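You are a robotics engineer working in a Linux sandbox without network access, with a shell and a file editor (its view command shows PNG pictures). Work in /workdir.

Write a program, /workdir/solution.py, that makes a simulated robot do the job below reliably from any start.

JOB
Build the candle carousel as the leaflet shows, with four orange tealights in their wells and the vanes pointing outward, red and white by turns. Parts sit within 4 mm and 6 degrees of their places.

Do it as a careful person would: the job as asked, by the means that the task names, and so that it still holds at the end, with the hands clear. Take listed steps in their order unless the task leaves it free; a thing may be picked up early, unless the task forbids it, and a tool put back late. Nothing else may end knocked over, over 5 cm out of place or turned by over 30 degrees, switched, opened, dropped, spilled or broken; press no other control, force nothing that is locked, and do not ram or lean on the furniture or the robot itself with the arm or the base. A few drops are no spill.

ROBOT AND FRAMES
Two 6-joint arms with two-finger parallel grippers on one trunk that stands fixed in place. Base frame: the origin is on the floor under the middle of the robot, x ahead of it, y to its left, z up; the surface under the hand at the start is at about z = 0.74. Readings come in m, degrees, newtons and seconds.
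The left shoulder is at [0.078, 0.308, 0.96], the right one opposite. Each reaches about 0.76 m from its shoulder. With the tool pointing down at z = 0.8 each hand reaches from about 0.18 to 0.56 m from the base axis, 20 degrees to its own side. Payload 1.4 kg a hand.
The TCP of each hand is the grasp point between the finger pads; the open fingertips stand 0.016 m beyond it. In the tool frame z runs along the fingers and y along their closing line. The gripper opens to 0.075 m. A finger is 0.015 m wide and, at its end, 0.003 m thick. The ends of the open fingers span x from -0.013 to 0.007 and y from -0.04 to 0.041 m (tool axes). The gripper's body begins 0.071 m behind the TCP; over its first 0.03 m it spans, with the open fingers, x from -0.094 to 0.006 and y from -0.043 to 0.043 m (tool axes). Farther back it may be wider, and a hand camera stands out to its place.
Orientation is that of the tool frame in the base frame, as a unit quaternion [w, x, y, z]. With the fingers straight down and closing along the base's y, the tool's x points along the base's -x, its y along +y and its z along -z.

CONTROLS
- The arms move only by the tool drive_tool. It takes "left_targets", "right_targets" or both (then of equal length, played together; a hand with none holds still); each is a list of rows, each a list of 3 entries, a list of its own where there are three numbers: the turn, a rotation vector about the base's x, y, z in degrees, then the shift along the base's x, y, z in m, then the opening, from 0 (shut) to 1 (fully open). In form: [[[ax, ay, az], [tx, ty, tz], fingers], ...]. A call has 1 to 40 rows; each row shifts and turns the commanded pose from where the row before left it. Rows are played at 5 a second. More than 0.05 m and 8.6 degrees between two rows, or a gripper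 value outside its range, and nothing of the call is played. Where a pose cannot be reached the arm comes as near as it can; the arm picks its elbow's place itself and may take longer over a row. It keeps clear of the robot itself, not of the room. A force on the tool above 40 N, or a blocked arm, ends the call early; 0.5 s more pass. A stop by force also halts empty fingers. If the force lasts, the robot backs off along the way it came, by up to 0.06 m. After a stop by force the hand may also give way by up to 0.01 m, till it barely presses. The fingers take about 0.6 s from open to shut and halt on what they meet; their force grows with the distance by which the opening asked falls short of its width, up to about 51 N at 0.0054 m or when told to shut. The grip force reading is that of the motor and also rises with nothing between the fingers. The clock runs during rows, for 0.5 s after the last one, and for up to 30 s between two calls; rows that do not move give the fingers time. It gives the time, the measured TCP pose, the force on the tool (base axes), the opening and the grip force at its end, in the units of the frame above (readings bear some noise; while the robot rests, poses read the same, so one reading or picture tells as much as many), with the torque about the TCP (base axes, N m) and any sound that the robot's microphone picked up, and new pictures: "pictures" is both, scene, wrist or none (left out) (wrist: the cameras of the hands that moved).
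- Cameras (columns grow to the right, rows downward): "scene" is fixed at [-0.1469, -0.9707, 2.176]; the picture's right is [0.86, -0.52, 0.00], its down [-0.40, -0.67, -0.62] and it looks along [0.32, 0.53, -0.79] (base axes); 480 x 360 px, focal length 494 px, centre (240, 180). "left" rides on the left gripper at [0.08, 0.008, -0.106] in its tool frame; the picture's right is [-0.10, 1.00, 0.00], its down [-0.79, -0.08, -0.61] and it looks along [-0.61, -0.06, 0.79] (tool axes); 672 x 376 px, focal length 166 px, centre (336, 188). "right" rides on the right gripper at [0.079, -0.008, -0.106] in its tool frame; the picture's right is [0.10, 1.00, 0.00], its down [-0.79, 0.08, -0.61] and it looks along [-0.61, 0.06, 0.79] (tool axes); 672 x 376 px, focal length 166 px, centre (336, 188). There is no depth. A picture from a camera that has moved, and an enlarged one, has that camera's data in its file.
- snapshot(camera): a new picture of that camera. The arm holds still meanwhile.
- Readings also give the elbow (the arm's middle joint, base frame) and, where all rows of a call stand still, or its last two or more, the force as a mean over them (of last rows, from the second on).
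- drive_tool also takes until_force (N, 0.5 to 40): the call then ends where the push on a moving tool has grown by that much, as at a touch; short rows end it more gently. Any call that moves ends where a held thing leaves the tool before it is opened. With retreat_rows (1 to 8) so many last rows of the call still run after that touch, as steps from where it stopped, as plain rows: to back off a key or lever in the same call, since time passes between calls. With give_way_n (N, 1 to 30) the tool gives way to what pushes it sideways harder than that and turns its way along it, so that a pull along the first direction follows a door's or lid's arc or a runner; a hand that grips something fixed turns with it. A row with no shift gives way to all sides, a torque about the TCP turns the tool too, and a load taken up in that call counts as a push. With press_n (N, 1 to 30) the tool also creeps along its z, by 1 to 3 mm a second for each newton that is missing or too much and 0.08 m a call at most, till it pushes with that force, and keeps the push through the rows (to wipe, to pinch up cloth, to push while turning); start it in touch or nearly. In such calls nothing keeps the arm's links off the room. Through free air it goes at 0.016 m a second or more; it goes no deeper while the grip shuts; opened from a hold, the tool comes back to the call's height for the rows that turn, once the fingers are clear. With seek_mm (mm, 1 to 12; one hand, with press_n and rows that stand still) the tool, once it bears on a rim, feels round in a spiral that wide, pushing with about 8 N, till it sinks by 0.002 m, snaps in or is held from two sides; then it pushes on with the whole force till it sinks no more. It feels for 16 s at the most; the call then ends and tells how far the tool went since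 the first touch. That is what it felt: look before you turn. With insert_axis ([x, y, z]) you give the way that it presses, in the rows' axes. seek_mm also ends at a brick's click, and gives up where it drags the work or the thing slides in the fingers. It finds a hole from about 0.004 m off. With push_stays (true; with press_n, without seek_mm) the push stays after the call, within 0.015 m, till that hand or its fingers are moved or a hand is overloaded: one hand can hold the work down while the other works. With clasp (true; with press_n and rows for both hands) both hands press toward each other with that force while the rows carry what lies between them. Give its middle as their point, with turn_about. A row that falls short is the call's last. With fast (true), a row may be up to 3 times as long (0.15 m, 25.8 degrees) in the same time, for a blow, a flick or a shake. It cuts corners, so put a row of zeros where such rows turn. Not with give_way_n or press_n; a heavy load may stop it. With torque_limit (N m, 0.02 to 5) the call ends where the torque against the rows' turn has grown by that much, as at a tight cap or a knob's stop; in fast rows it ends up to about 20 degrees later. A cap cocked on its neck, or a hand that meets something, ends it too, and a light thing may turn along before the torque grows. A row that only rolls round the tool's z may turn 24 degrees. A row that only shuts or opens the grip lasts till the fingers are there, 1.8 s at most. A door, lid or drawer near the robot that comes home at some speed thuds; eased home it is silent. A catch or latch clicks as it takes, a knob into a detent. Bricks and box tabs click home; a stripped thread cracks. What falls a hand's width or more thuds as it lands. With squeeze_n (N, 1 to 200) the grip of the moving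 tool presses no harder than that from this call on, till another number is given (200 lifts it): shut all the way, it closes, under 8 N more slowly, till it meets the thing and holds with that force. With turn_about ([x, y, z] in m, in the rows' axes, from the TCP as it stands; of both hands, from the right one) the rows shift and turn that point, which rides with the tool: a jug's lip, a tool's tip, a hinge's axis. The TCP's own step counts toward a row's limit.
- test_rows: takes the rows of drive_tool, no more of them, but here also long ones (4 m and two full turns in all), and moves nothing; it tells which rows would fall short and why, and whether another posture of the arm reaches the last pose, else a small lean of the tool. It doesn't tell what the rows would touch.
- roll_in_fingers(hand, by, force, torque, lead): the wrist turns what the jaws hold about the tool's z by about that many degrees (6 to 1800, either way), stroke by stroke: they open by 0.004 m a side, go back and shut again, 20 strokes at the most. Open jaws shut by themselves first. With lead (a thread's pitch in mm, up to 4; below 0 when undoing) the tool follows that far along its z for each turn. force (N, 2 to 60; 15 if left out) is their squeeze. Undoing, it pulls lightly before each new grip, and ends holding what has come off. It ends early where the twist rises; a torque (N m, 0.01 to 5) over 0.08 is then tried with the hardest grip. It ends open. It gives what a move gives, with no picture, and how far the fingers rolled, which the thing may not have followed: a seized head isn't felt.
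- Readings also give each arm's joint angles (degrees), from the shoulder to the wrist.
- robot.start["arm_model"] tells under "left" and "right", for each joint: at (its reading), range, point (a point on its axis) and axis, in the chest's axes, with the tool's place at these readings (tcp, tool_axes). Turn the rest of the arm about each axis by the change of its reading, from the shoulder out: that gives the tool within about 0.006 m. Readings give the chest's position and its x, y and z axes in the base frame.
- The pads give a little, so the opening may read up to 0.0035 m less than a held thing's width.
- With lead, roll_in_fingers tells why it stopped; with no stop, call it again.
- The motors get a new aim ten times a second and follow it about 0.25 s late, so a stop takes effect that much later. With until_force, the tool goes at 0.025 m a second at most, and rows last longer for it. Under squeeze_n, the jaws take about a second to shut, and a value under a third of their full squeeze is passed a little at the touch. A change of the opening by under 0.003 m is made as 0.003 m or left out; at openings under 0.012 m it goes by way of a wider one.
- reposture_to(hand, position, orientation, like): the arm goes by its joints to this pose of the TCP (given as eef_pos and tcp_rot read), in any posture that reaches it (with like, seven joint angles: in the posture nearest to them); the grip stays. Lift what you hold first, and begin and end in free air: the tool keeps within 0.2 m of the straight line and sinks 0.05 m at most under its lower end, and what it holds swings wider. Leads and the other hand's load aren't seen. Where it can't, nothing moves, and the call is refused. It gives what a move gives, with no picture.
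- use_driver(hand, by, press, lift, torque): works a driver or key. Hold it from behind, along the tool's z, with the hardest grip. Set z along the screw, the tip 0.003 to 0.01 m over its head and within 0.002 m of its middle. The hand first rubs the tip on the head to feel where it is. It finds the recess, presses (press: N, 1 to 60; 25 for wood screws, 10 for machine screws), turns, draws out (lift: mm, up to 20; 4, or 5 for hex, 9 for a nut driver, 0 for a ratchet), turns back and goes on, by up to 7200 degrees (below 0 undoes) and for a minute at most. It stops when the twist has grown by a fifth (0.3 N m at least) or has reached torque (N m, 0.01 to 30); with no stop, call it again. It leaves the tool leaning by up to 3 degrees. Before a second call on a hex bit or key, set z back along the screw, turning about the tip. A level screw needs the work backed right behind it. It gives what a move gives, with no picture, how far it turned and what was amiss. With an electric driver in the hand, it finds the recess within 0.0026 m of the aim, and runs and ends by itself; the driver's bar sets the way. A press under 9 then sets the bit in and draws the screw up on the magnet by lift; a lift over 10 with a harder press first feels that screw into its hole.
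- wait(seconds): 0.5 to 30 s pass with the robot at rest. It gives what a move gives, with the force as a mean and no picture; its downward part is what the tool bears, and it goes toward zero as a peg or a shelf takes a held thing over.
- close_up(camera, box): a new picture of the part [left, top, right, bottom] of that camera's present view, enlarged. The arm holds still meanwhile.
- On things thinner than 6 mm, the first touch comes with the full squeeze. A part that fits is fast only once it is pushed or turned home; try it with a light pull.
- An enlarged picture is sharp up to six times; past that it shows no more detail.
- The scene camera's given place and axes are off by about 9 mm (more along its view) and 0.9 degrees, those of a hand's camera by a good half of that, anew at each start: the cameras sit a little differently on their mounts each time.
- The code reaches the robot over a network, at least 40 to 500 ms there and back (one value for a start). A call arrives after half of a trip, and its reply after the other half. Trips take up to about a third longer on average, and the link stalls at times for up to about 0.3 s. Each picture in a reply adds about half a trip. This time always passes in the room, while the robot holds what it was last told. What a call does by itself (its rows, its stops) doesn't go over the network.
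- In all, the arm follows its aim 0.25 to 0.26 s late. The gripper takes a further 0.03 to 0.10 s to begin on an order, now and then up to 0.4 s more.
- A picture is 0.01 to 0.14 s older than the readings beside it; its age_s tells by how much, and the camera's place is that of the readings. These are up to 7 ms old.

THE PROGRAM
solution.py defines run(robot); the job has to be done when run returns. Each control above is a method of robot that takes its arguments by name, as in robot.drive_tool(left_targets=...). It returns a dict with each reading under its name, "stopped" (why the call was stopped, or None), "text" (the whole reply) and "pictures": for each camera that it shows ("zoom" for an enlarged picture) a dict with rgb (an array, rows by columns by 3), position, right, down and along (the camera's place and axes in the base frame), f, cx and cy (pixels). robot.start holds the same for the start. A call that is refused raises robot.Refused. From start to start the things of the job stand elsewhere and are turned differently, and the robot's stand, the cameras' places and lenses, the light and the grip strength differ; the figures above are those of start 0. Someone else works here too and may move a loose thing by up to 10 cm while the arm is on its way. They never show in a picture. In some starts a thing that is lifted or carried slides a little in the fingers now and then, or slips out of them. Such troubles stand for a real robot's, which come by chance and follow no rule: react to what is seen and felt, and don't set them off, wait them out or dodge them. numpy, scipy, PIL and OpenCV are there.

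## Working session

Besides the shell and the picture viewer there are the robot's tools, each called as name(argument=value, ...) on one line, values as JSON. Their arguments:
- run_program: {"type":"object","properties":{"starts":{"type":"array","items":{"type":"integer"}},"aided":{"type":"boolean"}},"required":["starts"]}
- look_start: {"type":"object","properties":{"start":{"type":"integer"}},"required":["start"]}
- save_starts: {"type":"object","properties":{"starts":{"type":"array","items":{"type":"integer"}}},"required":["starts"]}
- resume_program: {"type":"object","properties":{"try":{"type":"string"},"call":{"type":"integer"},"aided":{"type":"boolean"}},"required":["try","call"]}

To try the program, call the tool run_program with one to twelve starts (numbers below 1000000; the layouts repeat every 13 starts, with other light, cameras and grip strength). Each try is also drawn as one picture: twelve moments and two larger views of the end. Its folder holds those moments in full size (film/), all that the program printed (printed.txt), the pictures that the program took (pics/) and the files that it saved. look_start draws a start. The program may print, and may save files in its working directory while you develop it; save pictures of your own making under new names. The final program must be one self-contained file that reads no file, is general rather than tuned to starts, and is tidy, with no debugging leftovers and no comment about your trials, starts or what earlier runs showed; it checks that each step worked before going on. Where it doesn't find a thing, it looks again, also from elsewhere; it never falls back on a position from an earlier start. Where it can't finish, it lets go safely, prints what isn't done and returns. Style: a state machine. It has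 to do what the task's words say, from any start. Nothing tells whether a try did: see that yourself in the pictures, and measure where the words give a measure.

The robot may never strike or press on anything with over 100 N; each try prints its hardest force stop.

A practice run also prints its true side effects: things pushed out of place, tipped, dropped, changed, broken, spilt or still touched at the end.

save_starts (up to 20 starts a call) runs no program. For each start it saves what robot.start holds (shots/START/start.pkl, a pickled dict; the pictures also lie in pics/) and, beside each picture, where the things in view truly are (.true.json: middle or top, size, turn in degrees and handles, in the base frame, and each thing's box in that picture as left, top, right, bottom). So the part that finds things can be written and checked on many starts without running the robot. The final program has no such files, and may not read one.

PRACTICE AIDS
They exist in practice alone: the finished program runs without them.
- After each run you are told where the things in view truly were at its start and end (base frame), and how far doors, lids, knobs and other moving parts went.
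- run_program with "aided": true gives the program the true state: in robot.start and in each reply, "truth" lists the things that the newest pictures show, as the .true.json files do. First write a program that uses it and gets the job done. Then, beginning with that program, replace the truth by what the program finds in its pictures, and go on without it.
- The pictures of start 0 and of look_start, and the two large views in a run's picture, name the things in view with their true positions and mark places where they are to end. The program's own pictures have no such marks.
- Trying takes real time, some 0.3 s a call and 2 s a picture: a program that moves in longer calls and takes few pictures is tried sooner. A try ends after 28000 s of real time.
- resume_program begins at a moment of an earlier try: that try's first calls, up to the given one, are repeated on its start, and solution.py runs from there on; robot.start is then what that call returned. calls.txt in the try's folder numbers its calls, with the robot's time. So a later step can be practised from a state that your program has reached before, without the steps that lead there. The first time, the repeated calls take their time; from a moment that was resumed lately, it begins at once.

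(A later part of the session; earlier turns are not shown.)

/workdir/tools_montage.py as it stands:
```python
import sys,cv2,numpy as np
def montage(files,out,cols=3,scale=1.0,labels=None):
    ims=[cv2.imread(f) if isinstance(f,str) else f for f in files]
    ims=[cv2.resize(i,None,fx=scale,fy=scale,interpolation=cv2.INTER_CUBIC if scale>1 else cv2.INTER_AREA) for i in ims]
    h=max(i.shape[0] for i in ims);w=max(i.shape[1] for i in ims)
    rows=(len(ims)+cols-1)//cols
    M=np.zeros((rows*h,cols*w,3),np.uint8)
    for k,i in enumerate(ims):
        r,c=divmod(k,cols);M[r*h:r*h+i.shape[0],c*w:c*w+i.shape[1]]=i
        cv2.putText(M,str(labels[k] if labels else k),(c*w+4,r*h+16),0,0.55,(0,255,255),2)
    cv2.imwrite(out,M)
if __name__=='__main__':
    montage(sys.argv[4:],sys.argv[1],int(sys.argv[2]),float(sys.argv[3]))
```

View /workdir/tmp/m.png

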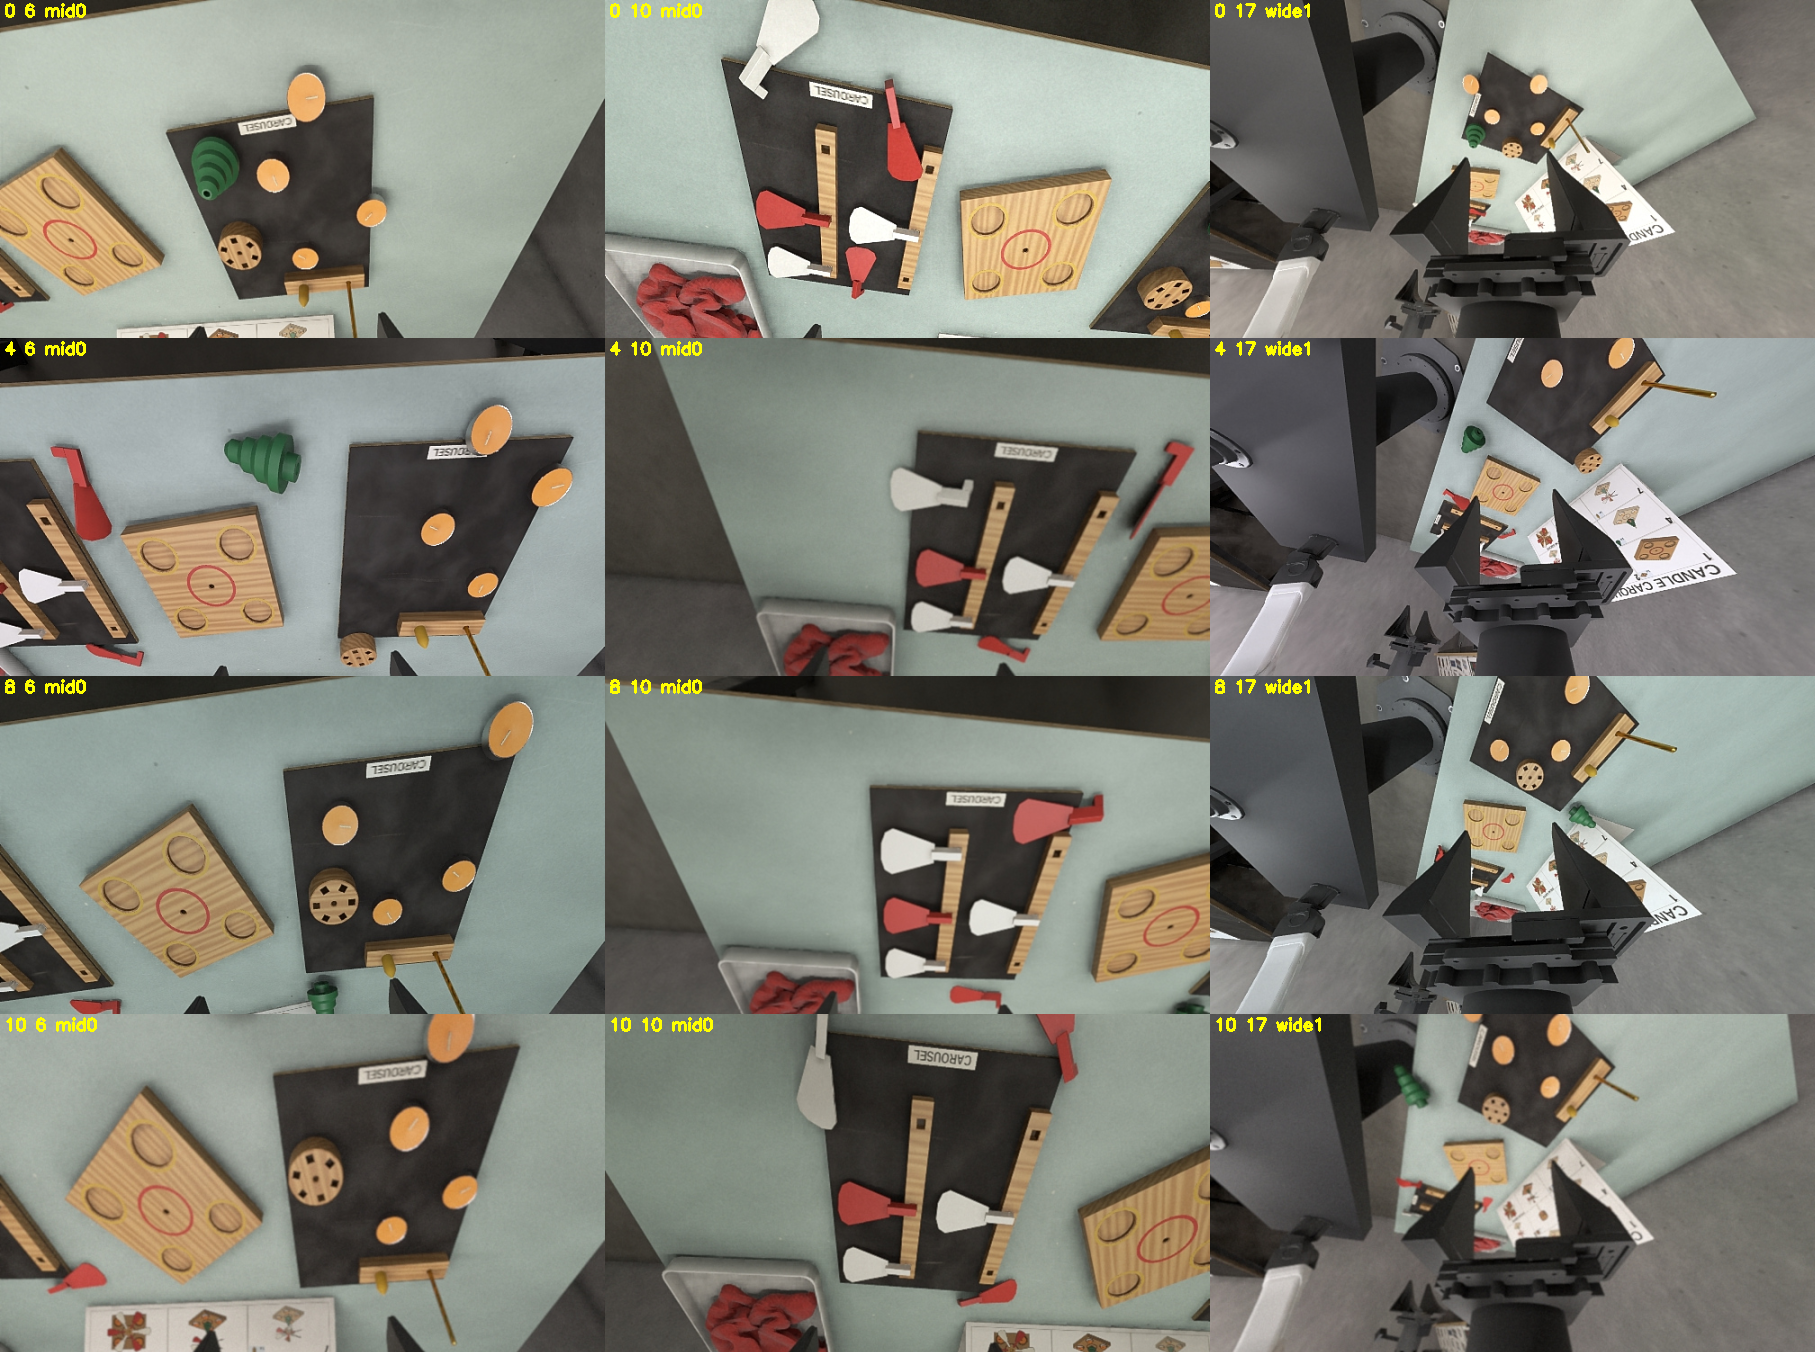

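```bash
cd /workdir && ls && ls src exp tmp | head -100 && cat src/a_geom.py
```

```text
dev.py
exp
pics
py
runs
shots
solution.py
src
start0
tmp
tools_montage.py
exp:
arm0.py
e1.py
e2.py
e3.py
e4.py
e5.py
e6.py
e7.py
log.py

src:
a_geom.py
b_shapes.py
b_tones.py
c_sight.py

tmp:
c1.py
c2.py
c3.py
calib.py
ctl.py
d1.py
g1.py
g2.py
g3.py
g4.py
g5.py
ik.py
k1.py
k2.py
k3.py
k4.py
kin.pkl
kin0.py
m.png
m2.png
r1.py
s1.py
s2.py
s3.py
v1.py
vane.pkl
"""Builds the candle carousel with two arms, guided by the hand cameras."""
import itertools
import math

import cv2
import numpy as np
from scipy import ndimage
from scipy.optimize import least_squares
from scipy.spatial import ConvexHull
from scipy.spatial.transform import Rotation

# ---------------------------------------------------------------- geometry

EX, EY, EZ = np.eye(3)
RAD = math.pi / 180


def unit(v):
    v = np.asarray(v, float)
    return v / (np.linalg.norm(v, axis=-1, keepdims=True) + 1e-12)


def cross(a, b):
    return np.array([a[1] * b[2] - a[2] * b[1], a[2] * b[0] - a[0] * b[2], a[0] * b[1] - a[1] * b[0]])


def skew(v):
    return np.array([[0, -v[2], v[1]], [v[2], 0, -v[0]], [-v[1], v[0], 0]], float)


def rot(v):
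    """Rotation matrix of a rotation vector (radians)."""
    return cv2.Rodrigues(np.asarray(v, float).reshape(3, 1))[0]


def rotvec(R):
    w = np.array([R[2, 1] - R[1, 2], R[0, 2] - R[2, 0], R[1, 0] - R[0, 1]]) / 2
    s, c = math.sqrt(w @ w), (R[0, 0] + R[1, 1] + R[2, 2] - 1) / 2
    if c < -0.9:
        return Rotation.from_matrix(R).as_rotvec()
    return w if s < 1e-9 else w * (math.atan2(s, c) / s)


def pose(R=None, p=(0, 0, 0)):
    T = np.eye(4)
    if R is not None:
        T[:3, :3] = R
    T[:3, 3] = p
    return T


def inv(T):
    return pose(T[:3, :3].T, -T[:3, :3].T @ T[:3, 3])


def apply(T, P):
    return np.asarray(P) @ T[:3, :3].T + T[:3, 3]


def shifted(T, d):
    return pose(T[:3, :3], T[:3, 3] + d)


def nudged(T, x):
    """T shifted by x[:3] and turned about its own origin by x[3:], both in the outer frame."""
    return pose(rot(x[3:6]) @ T[:3, :3], T[:3, 3] + x[:3])


def gap(A, B):
    """The step that nudges A onto B."""
    return np.r_[B[:3, 3] - A[:3, 3], rotvec(B[:3, :3] @ A[:3, :3].T)]


def turn_about(point, v):
    R = rot(v)
    return pose(R, point - R @ point)


def angle(a, b):
    return math.atan2(np.linalg.norm(cross(a, b)), np.dot(a, b))


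def swing(a, b):
    """Smallest rotation vector that takes direction a to direction b."""
    return unit(cross(a, b)) * angle(a, b)


def frame(z, x):
    """Rotation with the given z axis and an x axis as near to x as it can be."""
    z = unit(z)
    y = cross(z, x)
    y = unit(y if np.linalg.norm(y) > 1e-6 else cross(z, [0.3, 0.8, 0.5]))
    return np.column_stack([cross(y, z), y, z])


def heading(a):
    return np.array([math.cos(a), math.sin(a), 0.0])


def wrap(a, period=2 * math.pi):
    return (a + period / 2) % period - period / 2


def from_reading(p, q):
    return pose(Rotation.from_quat([q[1], q[2], q[3], q[0]]).as_matrix(), p)


class Chain:
    """Kinematics of one arm, from the robot's own description of it."""

    JOINTS = [0, 1, 3, 4, 5, 6]

    def __init__(self, model, chest):
        M, self.points, self.axes = np.eye(4), [], []
        for j in self.JOINTS:
            p, a = np.array(model['point'][j]), unit(model['axis'][j])
            self.points.append(apply(chest @ M, p))
            self.axes.append(unit((chest @ M)[:3, :3] @ a))
            M = M @ turn_about(p, -model['at'][j] * RAD * a)
        axes = np.array(model['tool_axes']).T
        self.tool = chest @ M @ pose(frame(axes[:, 2], axes[:, 0]), model['tcp'])
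        self.low, self.high = np.array(model['range'])[self.JOINTS].T * RAD
        self.skews = [(skew(a), skew(a) @ skew(a)) for a in self.axes]

    def links(self, q):
        """The tool's pose, and each joint's point and axis."""
        R, t, P, A = np.eye(3), np.zeros(3), np.empty((6, 3)), np.empty((6, 3))
        for j, (K, K2) in enumerate(self.skews):
            P[j], A[j] = R @ self.points[j] + t, R @ self.axes[j]
            R = R + R @ (math.sin(q[j]) * K + (1 - math.cos(q[j])) * K2)
            t = P[j] - R @ self.points[j]
        return pose(R, t) @ self.tool, P, A

    def forward(self, q):
        return self.links(q)[0]

    def jacobian(self, q):
        T, P, A = self.links(q)
        return T, np.vstack([np.cross(A, T[:3, 3] - P).T, A.T])

    def inverse(self, T):
        """The joint angles for the pose T (elbow up), or None where it is out of reach."""
        root, shoulder, elbow, wrist, _, roll = self.points
        hand = self.axes[0][2]
        centre = apply(T, apply(inv(self.tool), [roll[0], root[1], roll[2]])) - root
        turn = math.atan2(centre[1], centre[0])
        out = heading(turn)
        ahead, aside, up = T[:3, 2] @ out, T[:3, 2] @ cross(EZ, out), T[2, 2]
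        pitch, link = math.atan2(ahead, up), roll[2] - wrist[2]
        r = centre @ out - (shoulder[0] - root[0]) - link * math.sin(pitch)
        h = centre[2] - (shoulder[2] - root[2]) - link * math.cos(pitch)
        upper, fore = elbow[2] - shoulder[2], np.linalg.norm(wrist - elbow)
        c = (r * r + h * h - upper ** 2 - fore ** 2) / (2 * upper * fore)
        if abs(c) > 1:
            return None
        bend = math.acos(c)
        q = np.zeros(6)
        q[0] = turn * hand
        q[1] = math.atan2(r, h) - math.atan2(fore * math.sin(bend), upper + fore * c)
        q[2] = bend - math.atan2(wrist[0] - elbow[0], wrist[2] - elbow[2])
        q[3] = wrap(pitch - q[1] - q[2])
        q[4] = math.acos(np.clip(aside * hand, -1, 1))
        across = out * math.cos(pitch) - EZ * math.sin(pitch)
        q[5] = -hand * math.atan2(T[:3, 1] @ across, T[:3, 0] @ across)
        return q

    def margin(self, q):
        """How far the joints are from their ends, and the elbow from being straight."""
        return min((q - self.low).min(), (self.high - q).min(), q[2] - 24 * RAD)
```

```bash
cd /workdir && cat src/b_tones.py src/b_shapes.py src/c_sight.py
```

```text
# How a colour falls when an edge is crossed from the inside; 'any' takes every step.
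TONES = ['any', 'red', 'yellow', 'green', 'warm', 'dark', 'bright']
TONE_WAYS = np.array([[0, 0, 0], [0.9, -1.2, 0], [0, 1.1, -1.5], [-1.5, 1.4, 0], [1.0, 0, -1.1],
                      [-0.33, -0.33, -0.33], [0.33, 0.33, 0.33]])


# ---------------------------------------------------------------- shapes

class Shape:
    """A part as convex pieces (for hiding and bumping) and sampled edges (for fitting)."""

    def __init__(self, step=0.0015):
        self.step, self.hulls, self.cones, self.rows, self.pieces = step, [], [], [], []

    def line(self, a, b, n1, n2, out, tone, count=None):
        """A straight edge between the faces with normals n1 and n2."""
        a, b = np.array(a, float), np.array(b, float)
        n = count or int(np.linalg.norm(b - a) / self.step + 0.3)
        for s in (np.arange(n) + 0.8) / (n + 0.6):
            self.rows.append(np.r_[a + s * (b - a), unit(b - a), n1, n2, out, TONES.index(tone)])

    def circle(self, centre, r, n1=(0, 1), n2=(0, 1), out=1, tone='any', count=None):
        """A level circle; the face normals are given as (outward, upward)."""
        n = count or max(16, int(2 * math.pi * r / self.step))
        for a in (np.arange(n) + 0.5) * 2 * math.pi / n:
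            e = heading(a)
            f1, f2 = unit(n1[0] * e + n1[1] * EZ), unit(n2[0] * e + n2[1] * EZ)
            away = out * e if n1 == n2 else f1 + f2
            self.rows.append(np.r_[centre + r * e, cross(EZ, e), f1, f2, away, TONES.index(tone)])

    def solid(self, corners):
        corners = np.array(corners, float)
        hull = ConvexHull(corners)
        planes = hull.equations[np.unique(np.round(hull.equations, 5) + 0.0, axis=0, return_index=True)[1]]
        self.hulls.append(planes)
        self.pieces.append(corners)

    def prism(self, lower, upper, tone='any', count=None):
        """The body between two matching convex polygons, with all its edges."""
        lower, upper = np.array(lower, float), np.array(upper, float)
        self.solid(np.vstack([lower, upper]))
        middle, n = np.vstack([lower, upper]).mean(0), len(lower)

        def face(a, b, c):
            v = unit(cross(b - a, c - a))
            return v if v @ (a - middle) > 0 else -v

        sides = [face(lower[i], lower[(i + 1) % n], upper[i]) for i in range(n)]
        for i in range(n):
            self.line(lower[i], upper[i], sides[i - 1], sides[i], sides[i - 1] + sides[i], tone, count)
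            for ring in (lower, upper):
                cap = face(*ring[:3])
                self.line(ring[i], ring[(i + 1) % n], cap, sides[i], cap + sides[i], tone, count)

    def box(self, low, high, tone='any', count=None):
        ring = [(low[0], low[1]), (high[0], low[1]), (high[0], high[1]), (low[0], high[1])]
        self.prism([(*c, low[2]) for c in ring], [(*c, high[2]) for c in ring], tone, count)

    def turned(self, profile, tone='any', count=None):
        """A body of revolution about z; profile lists (radius, height) from the bottom up."""
        points = [(0.0, profile[0][1])] + list(profile) + [(0.0, profile[-1][1])]
        normals = [tuple(unit([z1 - z0, r0 - r1])) for (r0, z0), (r1, z1) in zip(points, points[1:])]
        for (r, z), n1, n2 in zip(profile, normals, normals[1:]):
            if n1[0] * n2[1] - n1[1] * n2[0] > 0:
                self.circle(z * EZ, r, n1, n2, tone=tone, count=count)
        around = np.array([heading(a) for a in np.arange(20) * math.pi / 10])
        for (r0, z0), (r1, z1) in zip(profile, profile[1:]):
            if z1 > z0 + 1e-6:
                self.solid(np.vstack([around * r0 + z0 * EZ, around * r1 + z1 * EZ]))
                self.cones.append((r0, z0, r1, z1, count or int((z1 - z0) / self.step), TONES.index(tone)))

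    def done(self):
        self.rows = np.array(self.rows).reshape(-1, 16)
        self.corners = np.vstack(self.pieces)
        self.middle = (self.corners.min(0) + self.corners.max(0)) / 2
        self.radius = np.linalg.norm(self.corners - self.middle, axis=1).max()
        return self

    def hides(self, P, eye, skin=-5e-5):
        """Which points lie behind or inside the shape (grown by skin), seen from eye."""
        hidden = np.zeros(len(P), bool)
        for planes in self.hulls:
            a = P @ planes[:, :3].T + planes[:, 3] - skin
            b = planes[:, :3] @ eye + planes[:, 3] - skin
            t = a / (a - b + 1e-15)
            enter = np.where((a > 0) & (b <= 0), t, 0).max(1)
            leave = np.where((a <= 0) & (b > 0), t, 1).min(1)
            hidden |= (enter < leave) & ~((a > 0) & (b > 0)).any(1)
        return hidden

    def distance(self, P):
        """About how far the points are from the shape; below zero inside it."""
        return np.min([(P @ planes[:, :3].T + planes[:, 3]).max(1) for planes in self.hulls], axis=0)

    def edges(self, eye):
        """All edge samples: points, tangents, outward ways, tones, 'faces the eye', 'is outline'."""
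        rows = [self.rows]
        for r0, z0, r1, z1, n, tone in self.cones:
            slope = (r1 - r0) / (z1 - z0)
            c = (r0 + slope * (eye[2] - z0)) / (math.hypot(eye[0], eye[1]) + 1e-9)
            s = ((np.arange(n) + 0.8) / (n + 0.6))[:, None]
            for side in (1, -1):
                e = heading(math.atan2(eye[1], eye[0]) + side * math.acos(np.clip(c, -1, 1)))
                a, b = e * r0 + z0 * EZ, e * r1 + z1 * EZ
                look = unit(eye - a) * (abs(c) < 0.97)
                rest = np.r_[unit(b - a), look, -look, e - slope * EZ, tone]
                rows.append(np.hstack([a + s * (b - a), np.tile(rest, (n, 1))]))
        rows = np.vstack(rows)
        P = rows[:, :3]
        look = unit(eye - P)
        f1, f2 = (look * rows[:, 6:9]).sum(1), (look * rows[:, 9:12]).sum(1)
        flat = (rows[:, 6:9] == rows[:, 9:12]).all(1)
        return P, rows[:, 3:6], rows[:, 12:15], rows[:, 15].astype(int), np.maximum(f1, f2) > 0.03, (f1 * f2 < 0) | flat


# ---------------------------------------------------------------- pictures

class View:
    """One picture; C is the pose of its camera."""

    def __init__(self, picture, C):
        self.rgb = cv2.GaussianBlur(picture['rgb'].astype(np.float32), (0, 0), 0.7)
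        self.f, self.centre = picture['f'], np.array([picture['cx'], picture['cy']]) - 0.5
        self.size = np.array(self.rgb.shape[1::-1])
        self.C = C

    def project(self, P):
        """Pixels and depths of points."""
        X = apply(inv(self.C), P)
        return X[..., :2] / np.maximum(X[..., 2:], 1e-3) * self.f + self.centre, X[..., 2]

    def rays(self, uv):
        xy = (np.asarray(uv, float) - self.centre) / self.f
        return unit(np.concatenate([xy, np.ones(xy.shape[:-1] + (1,))], -1) @ self.C[:3, :3].T)

    def on_level(self, uv, z):
        """Where the pixels' rays meet the level plane at height z."""
        d = self.rays(uv)
        return self.C[:3, 3] + d * ((z - self.C[2, 3]) / np.minimum(d[..., 2:], -1e-3))

    def inside(self, uv, margin=0):
        return ((uv >= margin) & (uv <= self.size - 1 - margin)).all(-1)

    def sample(self, image, uv):
        uv = np.asarray(uv, np.float32)
        return cv2.remap(image, uv[..., 0], uv[..., 1], cv2.INTER_LINEAR, borderMode=cv2.BORDER_REPLICATE)

    def edge_points(self, shape, T, blockers=()):
        """The shape's edge samples that this picture shows, and their outward normals in it."""
        eye = apply(inv(T), self.C[:3, 3])
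        P, along, out, tone, facing, outline = shape.edges(eye)
        X = apply(T, P)
        uv, depth = self.project(X)
        index = np.flatnonzero(facing & (depth > 0.02) & self.inside(uv, 3))
        index = index[~shape.hides(P[index], eye)]
        for other, B in blockers:
            B = inv(B)
            index = index[~other.hides(apply(B, X[index]), apply(B, self.C[:3, 3]), 0.0006)]
        t = self.project(apply(T, P[index] + 1e-4 * along[index]))[0] - uv[index]
        broadside = np.linalg.norm(t, axis=1) * depth[index] / self.f > 2e-5
        index, t = index[broadside], unit(t[broadside])
        n = np.column_stack([t[:, 1], -t[:, 0]])
        away = self.project(apply(T, P[index] + 1e-4 * out[index]))[0] - uv[index]
        n *= np.where((n * away).sum(1) < 0, -1, 1)[:, None]
        return index, P[index], uv[index], n, tone[index], outline[index]

    def find_edges(self, uv, n, tone, reach):
        """Along each normal: offsets and strengths of the three clearest colour steps."""
        pitch = max(0.5, reach / 16)
        s = np.arange(-reach - 2 * pitch, reach + 2.5 * pitch, pitch)
        line = uv[:, None] + s[:, None] * n[:, None]
        side = np.column_stack([n[:, 1], -n[:, 0]])[:, None] * 1.3
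        profile = sum(self.sample(self.rgb, line + k * side) for k in (-1, 0, 1)) / 3
        drop = (profile[:, :-2] - profile[:, 2:]) / (0.4 * profile[:, 1:-1].mean(2, keepdims=True) + 30)
        drop /= min(2 * pitch, 2.0)
        grey = drop.mean(2)
        plain = np.sqrt(grey ** 2 + 1.5 * ((drop - grey[..., None]) ** 2).sum(2))
        score = np.where((tone == 0)[:, None], plain, np.einsum('nsc,nc->ns', drop, TONE_WAYS[tone]))
        a, b, c = score[:, :-2], score[:, 1:-1], score[:, 2:]
        peak = np.where((b > a) & (b >= c) & (b > 0.015), b, 0)
        offset = s[2:-2] + pitch * np.clip(0.5 * (c - a) / (2 * b - a - c + 1e-9), -0.5, 0.5)
        best = np.argsort(-peak, axis=1)[:, :3]
        return np.take_along_axis(offset, best, 1), np.take_along_axis(peak, best, 1)


class Fit:
    """A part's pose as fitted to a picture, with what the picture says for it."""

    def __init__(self, T, info=None, support=0.0, count=0):
        self.T, self.support, self.count = T, support, count
        self.info = np.zeros((6, 6)) if info is None else info


def stiffness(shift, turn):
    """Information of a pose that is known to within shift (m) and turn (degrees), per axis."""
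    return np.diag(np.r_[np.ones(3) * shift, np.ones(3) * turn * RAD] ** -2.0)


def fit_shape(view, shape, T, prior, reaches=(8, 4, 2.5), blockers=(), anchor=None):
    """Moves the shape from T until its edges lie on those of the picture."""
    anchor = T if anchor is None else anchor
    R, eye = view.C[:3, :3], view.C[:3, 3]
    for reach in reaches:
        _, P, uv, n, tone, outline = view.edge_points(shape, T, blockers)
        if len(P) < 12:
            return Fit(T)
        offset, strength = view.find_edges(uv, n, tone, reach)
        target = (uv * n).sum(1)[:, None] + offset
        trust = strength / (strength + 0.08) * np.where(outline, 1.0, 0.5)[:, None]
        trust *= strength / (strength[:, :1] + 1e-6)
        for spread in np.maximum(reach * np.array([0.7, 0.5, 0.35, 0.25, 0.2]), 0.6):
            X = apply(T, P)
            uv, depth = view.project(X)
            miss = target - (uv * n).sum(1)[:, None]
            share = trust / (1 + (miss / spread) ** 2) ** 2
            share *= share / (share.sum(1, keepdims=True) + 1e-9)
            weight = share.sum(1)
            g = np.column_stack([n * view.f, -((uv - view.centre) * n).sum(1)]) / depth[:, None] @ R.T
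            J = np.hstack([g, np.cross(X - T[:3, 3], g)])
            scale = min(1.0, 120 / len(P)) / max(spread, 0.8) ** 2
            info = (J.T * weight) @ J * scale
            pull = J.T @ (share * miss).sum(1) * scale + prior @ gap(T, anchor)
            T = nudged(T, np.linalg.solve(info + prior, pull))
    met = ((np.abs(miss) < 1.2) & (strength > 0.03)).any(1)
    return Fit(T, info, met[outline].mean() if outline.any() else 0.0, int((met & outline).sum()))
```

```bash
cd /workdir && cat exp/log.py exp/arm0.py dev.py py; cat tmp/calib.py
```

```text
import pickle as _pk, time as _tm
class Logged:
    """Development only: records every call."""
    def __init__(s, r):
        s.r = r; s.start = r.start; s.Refused = r.Refused; s.n = 0; s.tag = ''
        s.f = open('log.pkl', 'wb'); s.dump('start', {}, r.start)
    def dump(s, name, k, rep):
        rep = dict(rep)
        rep['pictures'] = {c: {**p, 'rgb': cv2.imencode('.jpg', p['rgb'][..., ::-1], [1, 97, cv2.IMWRITE_JPEG_SAMPLING_FACTOR, cv2.IMWRITE_JPEG_SAMPLING_FACTOR_444])[1]} for c, p in rep.get('pictures', {}).items()}
        _pk.dump((s.n, name, k, rep, s.tag), s.f); s.f.flush()
    def note(s, name, **k):
        _pk.dump((s.n, 'note:' + name, k, {'pictures': {}}, s.tag), s.f); s.f.flush()
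    def __getattr__(s, name):
        def call(**k):
            s.n += 1
            rep = getattr(s.r, name)(**k); s.dump(name, k, rep); return rep
        return call

# ---------------------------------------------------------------- arms
class Arm:
    def __init__(self, robot, side):
        self.robot, self.side = robot, side
        s = robot.start
        self.chain = Chain(s['arm_model'][side], pose(np.array(s['chest axes']).T, s['chest position']))
        self.read(s)
        self.aim, self.qc, self.grip = self.T.copy(), self.q.copy(), 1.0
        self.edge = np.array([[0.5, 1.5, 1.0, 1.0, 1.0, 0.7], [-0.5, -1.8, -1.5, -1.0, -1.0, -0.7]]) * RAD
    def read(self, r):
        s = self.side
        self.reply = r
        self.T = from_reading(r[s + '_eef_pos'], r[s + '_tcp_rot'])
        q = np.array(r[s + '_joint angles'])[Chain.JOINTS] * RAD
        T, J = self.chain.jacobian(q)
        w = np.array([1e4] * 3 + [1e3] * 3)
        self.q = q + np.linalg.lstsq(np.vstack([J * w[:, None], np.eye(6) * 1.5e3]), np.r_[gap(T, self.T) * w, np.zeros(6)], rcond=None)[0]
        self.width = r[s + '_gripper_width']
    def play(self, qs, **k):
        rows = []
        for q in qs:
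            T = self.chain.forward(q); d = gap(self.aim, T)
            rows.append([(d[3:] / RAD).tolist(), d[:3].tolist(), self.grip]); self.aim, self.qc = T, q
        for i in range(0, len(rows), 40):
            self.read(self.robot.drive_tool(**{self.side + '_targets': rows[i:i + 40]}, **k))
            if self.reply['stopped']: print('STOP', self.reply['stopped']); self.aim, self.qc = self.T.copy(), self.q.copy()
    def go(self, q, step=0.035):
        d = q - self.q
        lead = np.where(d > 0, self.edge[0], self.edge[1]) * np.clip(np.abs(d) / (1 * RAD), 0, 0.8)
        q0, q1 = self.qc, q + lead
        n = 1
        while True:
            qs = [q0 + (q1 - q0) * i / n for i in range(n + 1)]
            Ts = [self.chain.forward(x) for x in qs]
            g = np.array([gap(a, b) for a, b in zip(Ts, Ts[1:])])
            if np.linalg.norm(g[:, :3], axis=1).max() < step and np.linalg.norm(g[:, 3:], axis=1).max() < 7 * RAD: break
            n += 1
        self.play(qs[1:] + [qs[-1]])
    def solve(self, T):
        q = self.chain.inverse(T)
        if q is not None and self.chain.margin(q) > 3 * RAD: return q
    def fingers(self, g, **k):
        self.grip = g; self.play([self.qc] * 2, **k)
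    def mount(self):
        s = 1 if self.side == 'left' else -1
        return pose(frame([-0.609, -0.06 * s, 0.791], [-0.097 * s, 0.9953, 0]), [0.0797, 0.008 * s, -0.1061])
    def zoom(self, point, z=6):
        C = self.T @ self.mount(); p = apply(inv(C), point); u, v = p[:2] / p[2] * 166.5 + [336, 188]
        return self.crop(u, v, z)
    def crop(self, u, v, z):
        w, h = 336 / z, 188 / z
        u, v = np.clip(u, w, 672 - w), np.clip(v, h, 376 - h)
        return self.robot.close_up(camera=self.side, box=[int(round(x)) for x in (u - w, v - h, u + w, v + h)])
    def view(self, point, yaw, lean=(0, 0), dist=0.19, off=25):
        """tool pose from which the camera sees point `off` degrees from the tool's z"""
        R = rot(np.r_[lean, 0] * RAD) @ frame(-EZ, -heading(yaw * RAD))
        d = np.array([-math.sin(off * RAD), 0, math.cos(off * RAD)]) * dist
        return pose(R, np.array(point) - R @ (self.mount()[:3, 3] + d))
import pickle,glob,sys,cv2,numpy as np
np.set_printoptions(precision=4,suppress=True,linewidth=200)
def load(run):
    if isinstance(run,int): run=glob.glob(f'/workdir/runs/{run:03d}_*')[0]
    out=[]
    with open(run+'/log.pkl','rb') as f:
        while True:
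            try: n,name,k,rep,tag=pickle.load(f)
            except Exception: break
            for p in rep['pictures'].values(): p['rgb']=cv2.imdecode(p['rgb'],1)[...,::-1].copy()
            out.append((n,name,k,rep,tag))
    return out
from tools_montage import montage
def show(ims,cols=3,scale=1.0,labels=None,out='/workdir/tmp/m.png'):
    montage([np.ascontiguousarray(i[...,::-1]) for i in ims],out,cols,scale,labels)
def lib(*names):
    return ''.join(open(f'/workdir/src/{n}.py').read() for n in names)
def draw(view,items,blockers=(),img=None,scale=1):
    im=np.ascontiguousarray(np.clip(view.rgb,0,255).astype(np.uint8)) if img is None else img
    if scale!=1: im=cv2.resize(im,None,fx=scale,fy=scale,interpolation=cv2.INTER_CUBIC)
    for k,(shape,T) in enumerate(items):
        _,P,uv,n,tone,ol=view.edge_points(shape,T,blockers)
        for p,o in zip(uv,ol):
            cv2.circle(im,tuple(int(x) for x in ((p+0.5)*scale-0.5)*16),14,[(0,255,0),(0,255,255),(255,0,255),(255,255,0)][k%4] if o else (0,120,255),-1,cv2.LINE_AA,4)
    return im
def piccam(p):
    T=np.eye(4); R=np.column_stack([p['right'],p['down'],p['along']]); u,s,v=np.linalg.svd(R); T[:3,:3]=u@v; T[:3,3]=p['position']; return T
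#!/bin/bash
cd /workdir; PYTHONPATH=/workdir:$PYTHONPATH OMP_NUM_THREADS=1 OPENBLAS_NUM_THREADS=1 python3 "$@"
from dev import *
exec(lib('a_geom','b_tones','b_shapes','c_sight'))
def calibrate(build,x0,obs,rounds=3,sig=None,reach=3,verbose=True,bias=True,blockers=None):
    """obs: list of [view,T]; optimises the shape parameters and poses"""
    x=np.array(x0,float); K=len(x); sig=np.ones(K)*1.0 if sig is None else np.array(sig,float)
    for it in range(rounds):
        S=build(x); Sd=[build(x+np.eye(K)[k]*1e-2) for k in range(K)]
        H=np.diag(1/sig**2); b=(np.array(x0)-x)/sig**2; rs=[]
        for i,o in enumerate(obs):
            v,T=o[:2]; bl=o[2] if len(o)>2 else ()
            T=o[1]=fit_shape(v,S,T,stiffness(0.02,10),(reach*1.5,reach),bl).T
            idx,P,uv,n,tone,ol=v.edge_points(S,T,bl)
            off,st=v.find_edges(uv,n,tone,reach)
            off,st=off[:,0],st[:,0]
            w=(st>0.03)*st/(st+0.08)/(1+(off/(reach/3))**2)**2*np.where(ol,1,0.5)
            eye=apply(inv(T),v.C[:3,3])
            Js=np.array([((v.project(apply(T,s.edges(eye)[0][idx]))[0]-uv)*n).sum(1)/1e-2 for s in Sd]).T
            Jp=np.array([((v.project(apply(nudged(T,np.eye(6)[k]*1e-5),P))[0]-uv)*n).sum(1)/1e-5 for k in range(6)]).T
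            if bias: Jp=np.c_[Jp,ol*1.0]
            A=(Jp.T*w)@Jp+np.diag(np.r_[[1e3]*3,[10]*3,[30.]][:Jp.shape[1]]); B=(Js.T*w)@Jp
            H+=(Js.T*w)@Js-B@np.linalg.solve(A,B.T); b+=Js.T@(w*off)-B@np.linalg.solve(A,Jp.T@(w*off))
            rs.append(np.sqrt((w*off**2).sum()/w.sum()))
        x=x+np.linalg.solve(H,b)
        if verbose and (it==rounds-1): print(x.round(2),'\n sd',np.sqrt(np.diag(np.linalg.inv(H))).round(2),'rms',np.mean(rs).round(3))
    return x
def base(x):
    wx,ro,ri,yo,yi,hr,hz,wr,wz=np.array(x)*1e-3
    s=Shape(0.003)
    s.box((-0.082,-0.082,-0.026),(0.082,0.082,0),count=40)
    s.circle(np.zeros(3),ro,tone='red',count=60); s.circle(np.zeros(3),ri,out=-1,tone='red',count=60)
    s.circle(np.zeros(3),hr,out=1,tone='dark',count=12)
    for a in (1,-1):
        for b in (1,-1):
            s.circle(np.array([a*wx,b*wx,0]),yo,tone='yellow',count=40); s.circle(np.array([a*wx,b*wx,0]),yi,out=-1,tone='yellow',count=40)
    return s.done()
```

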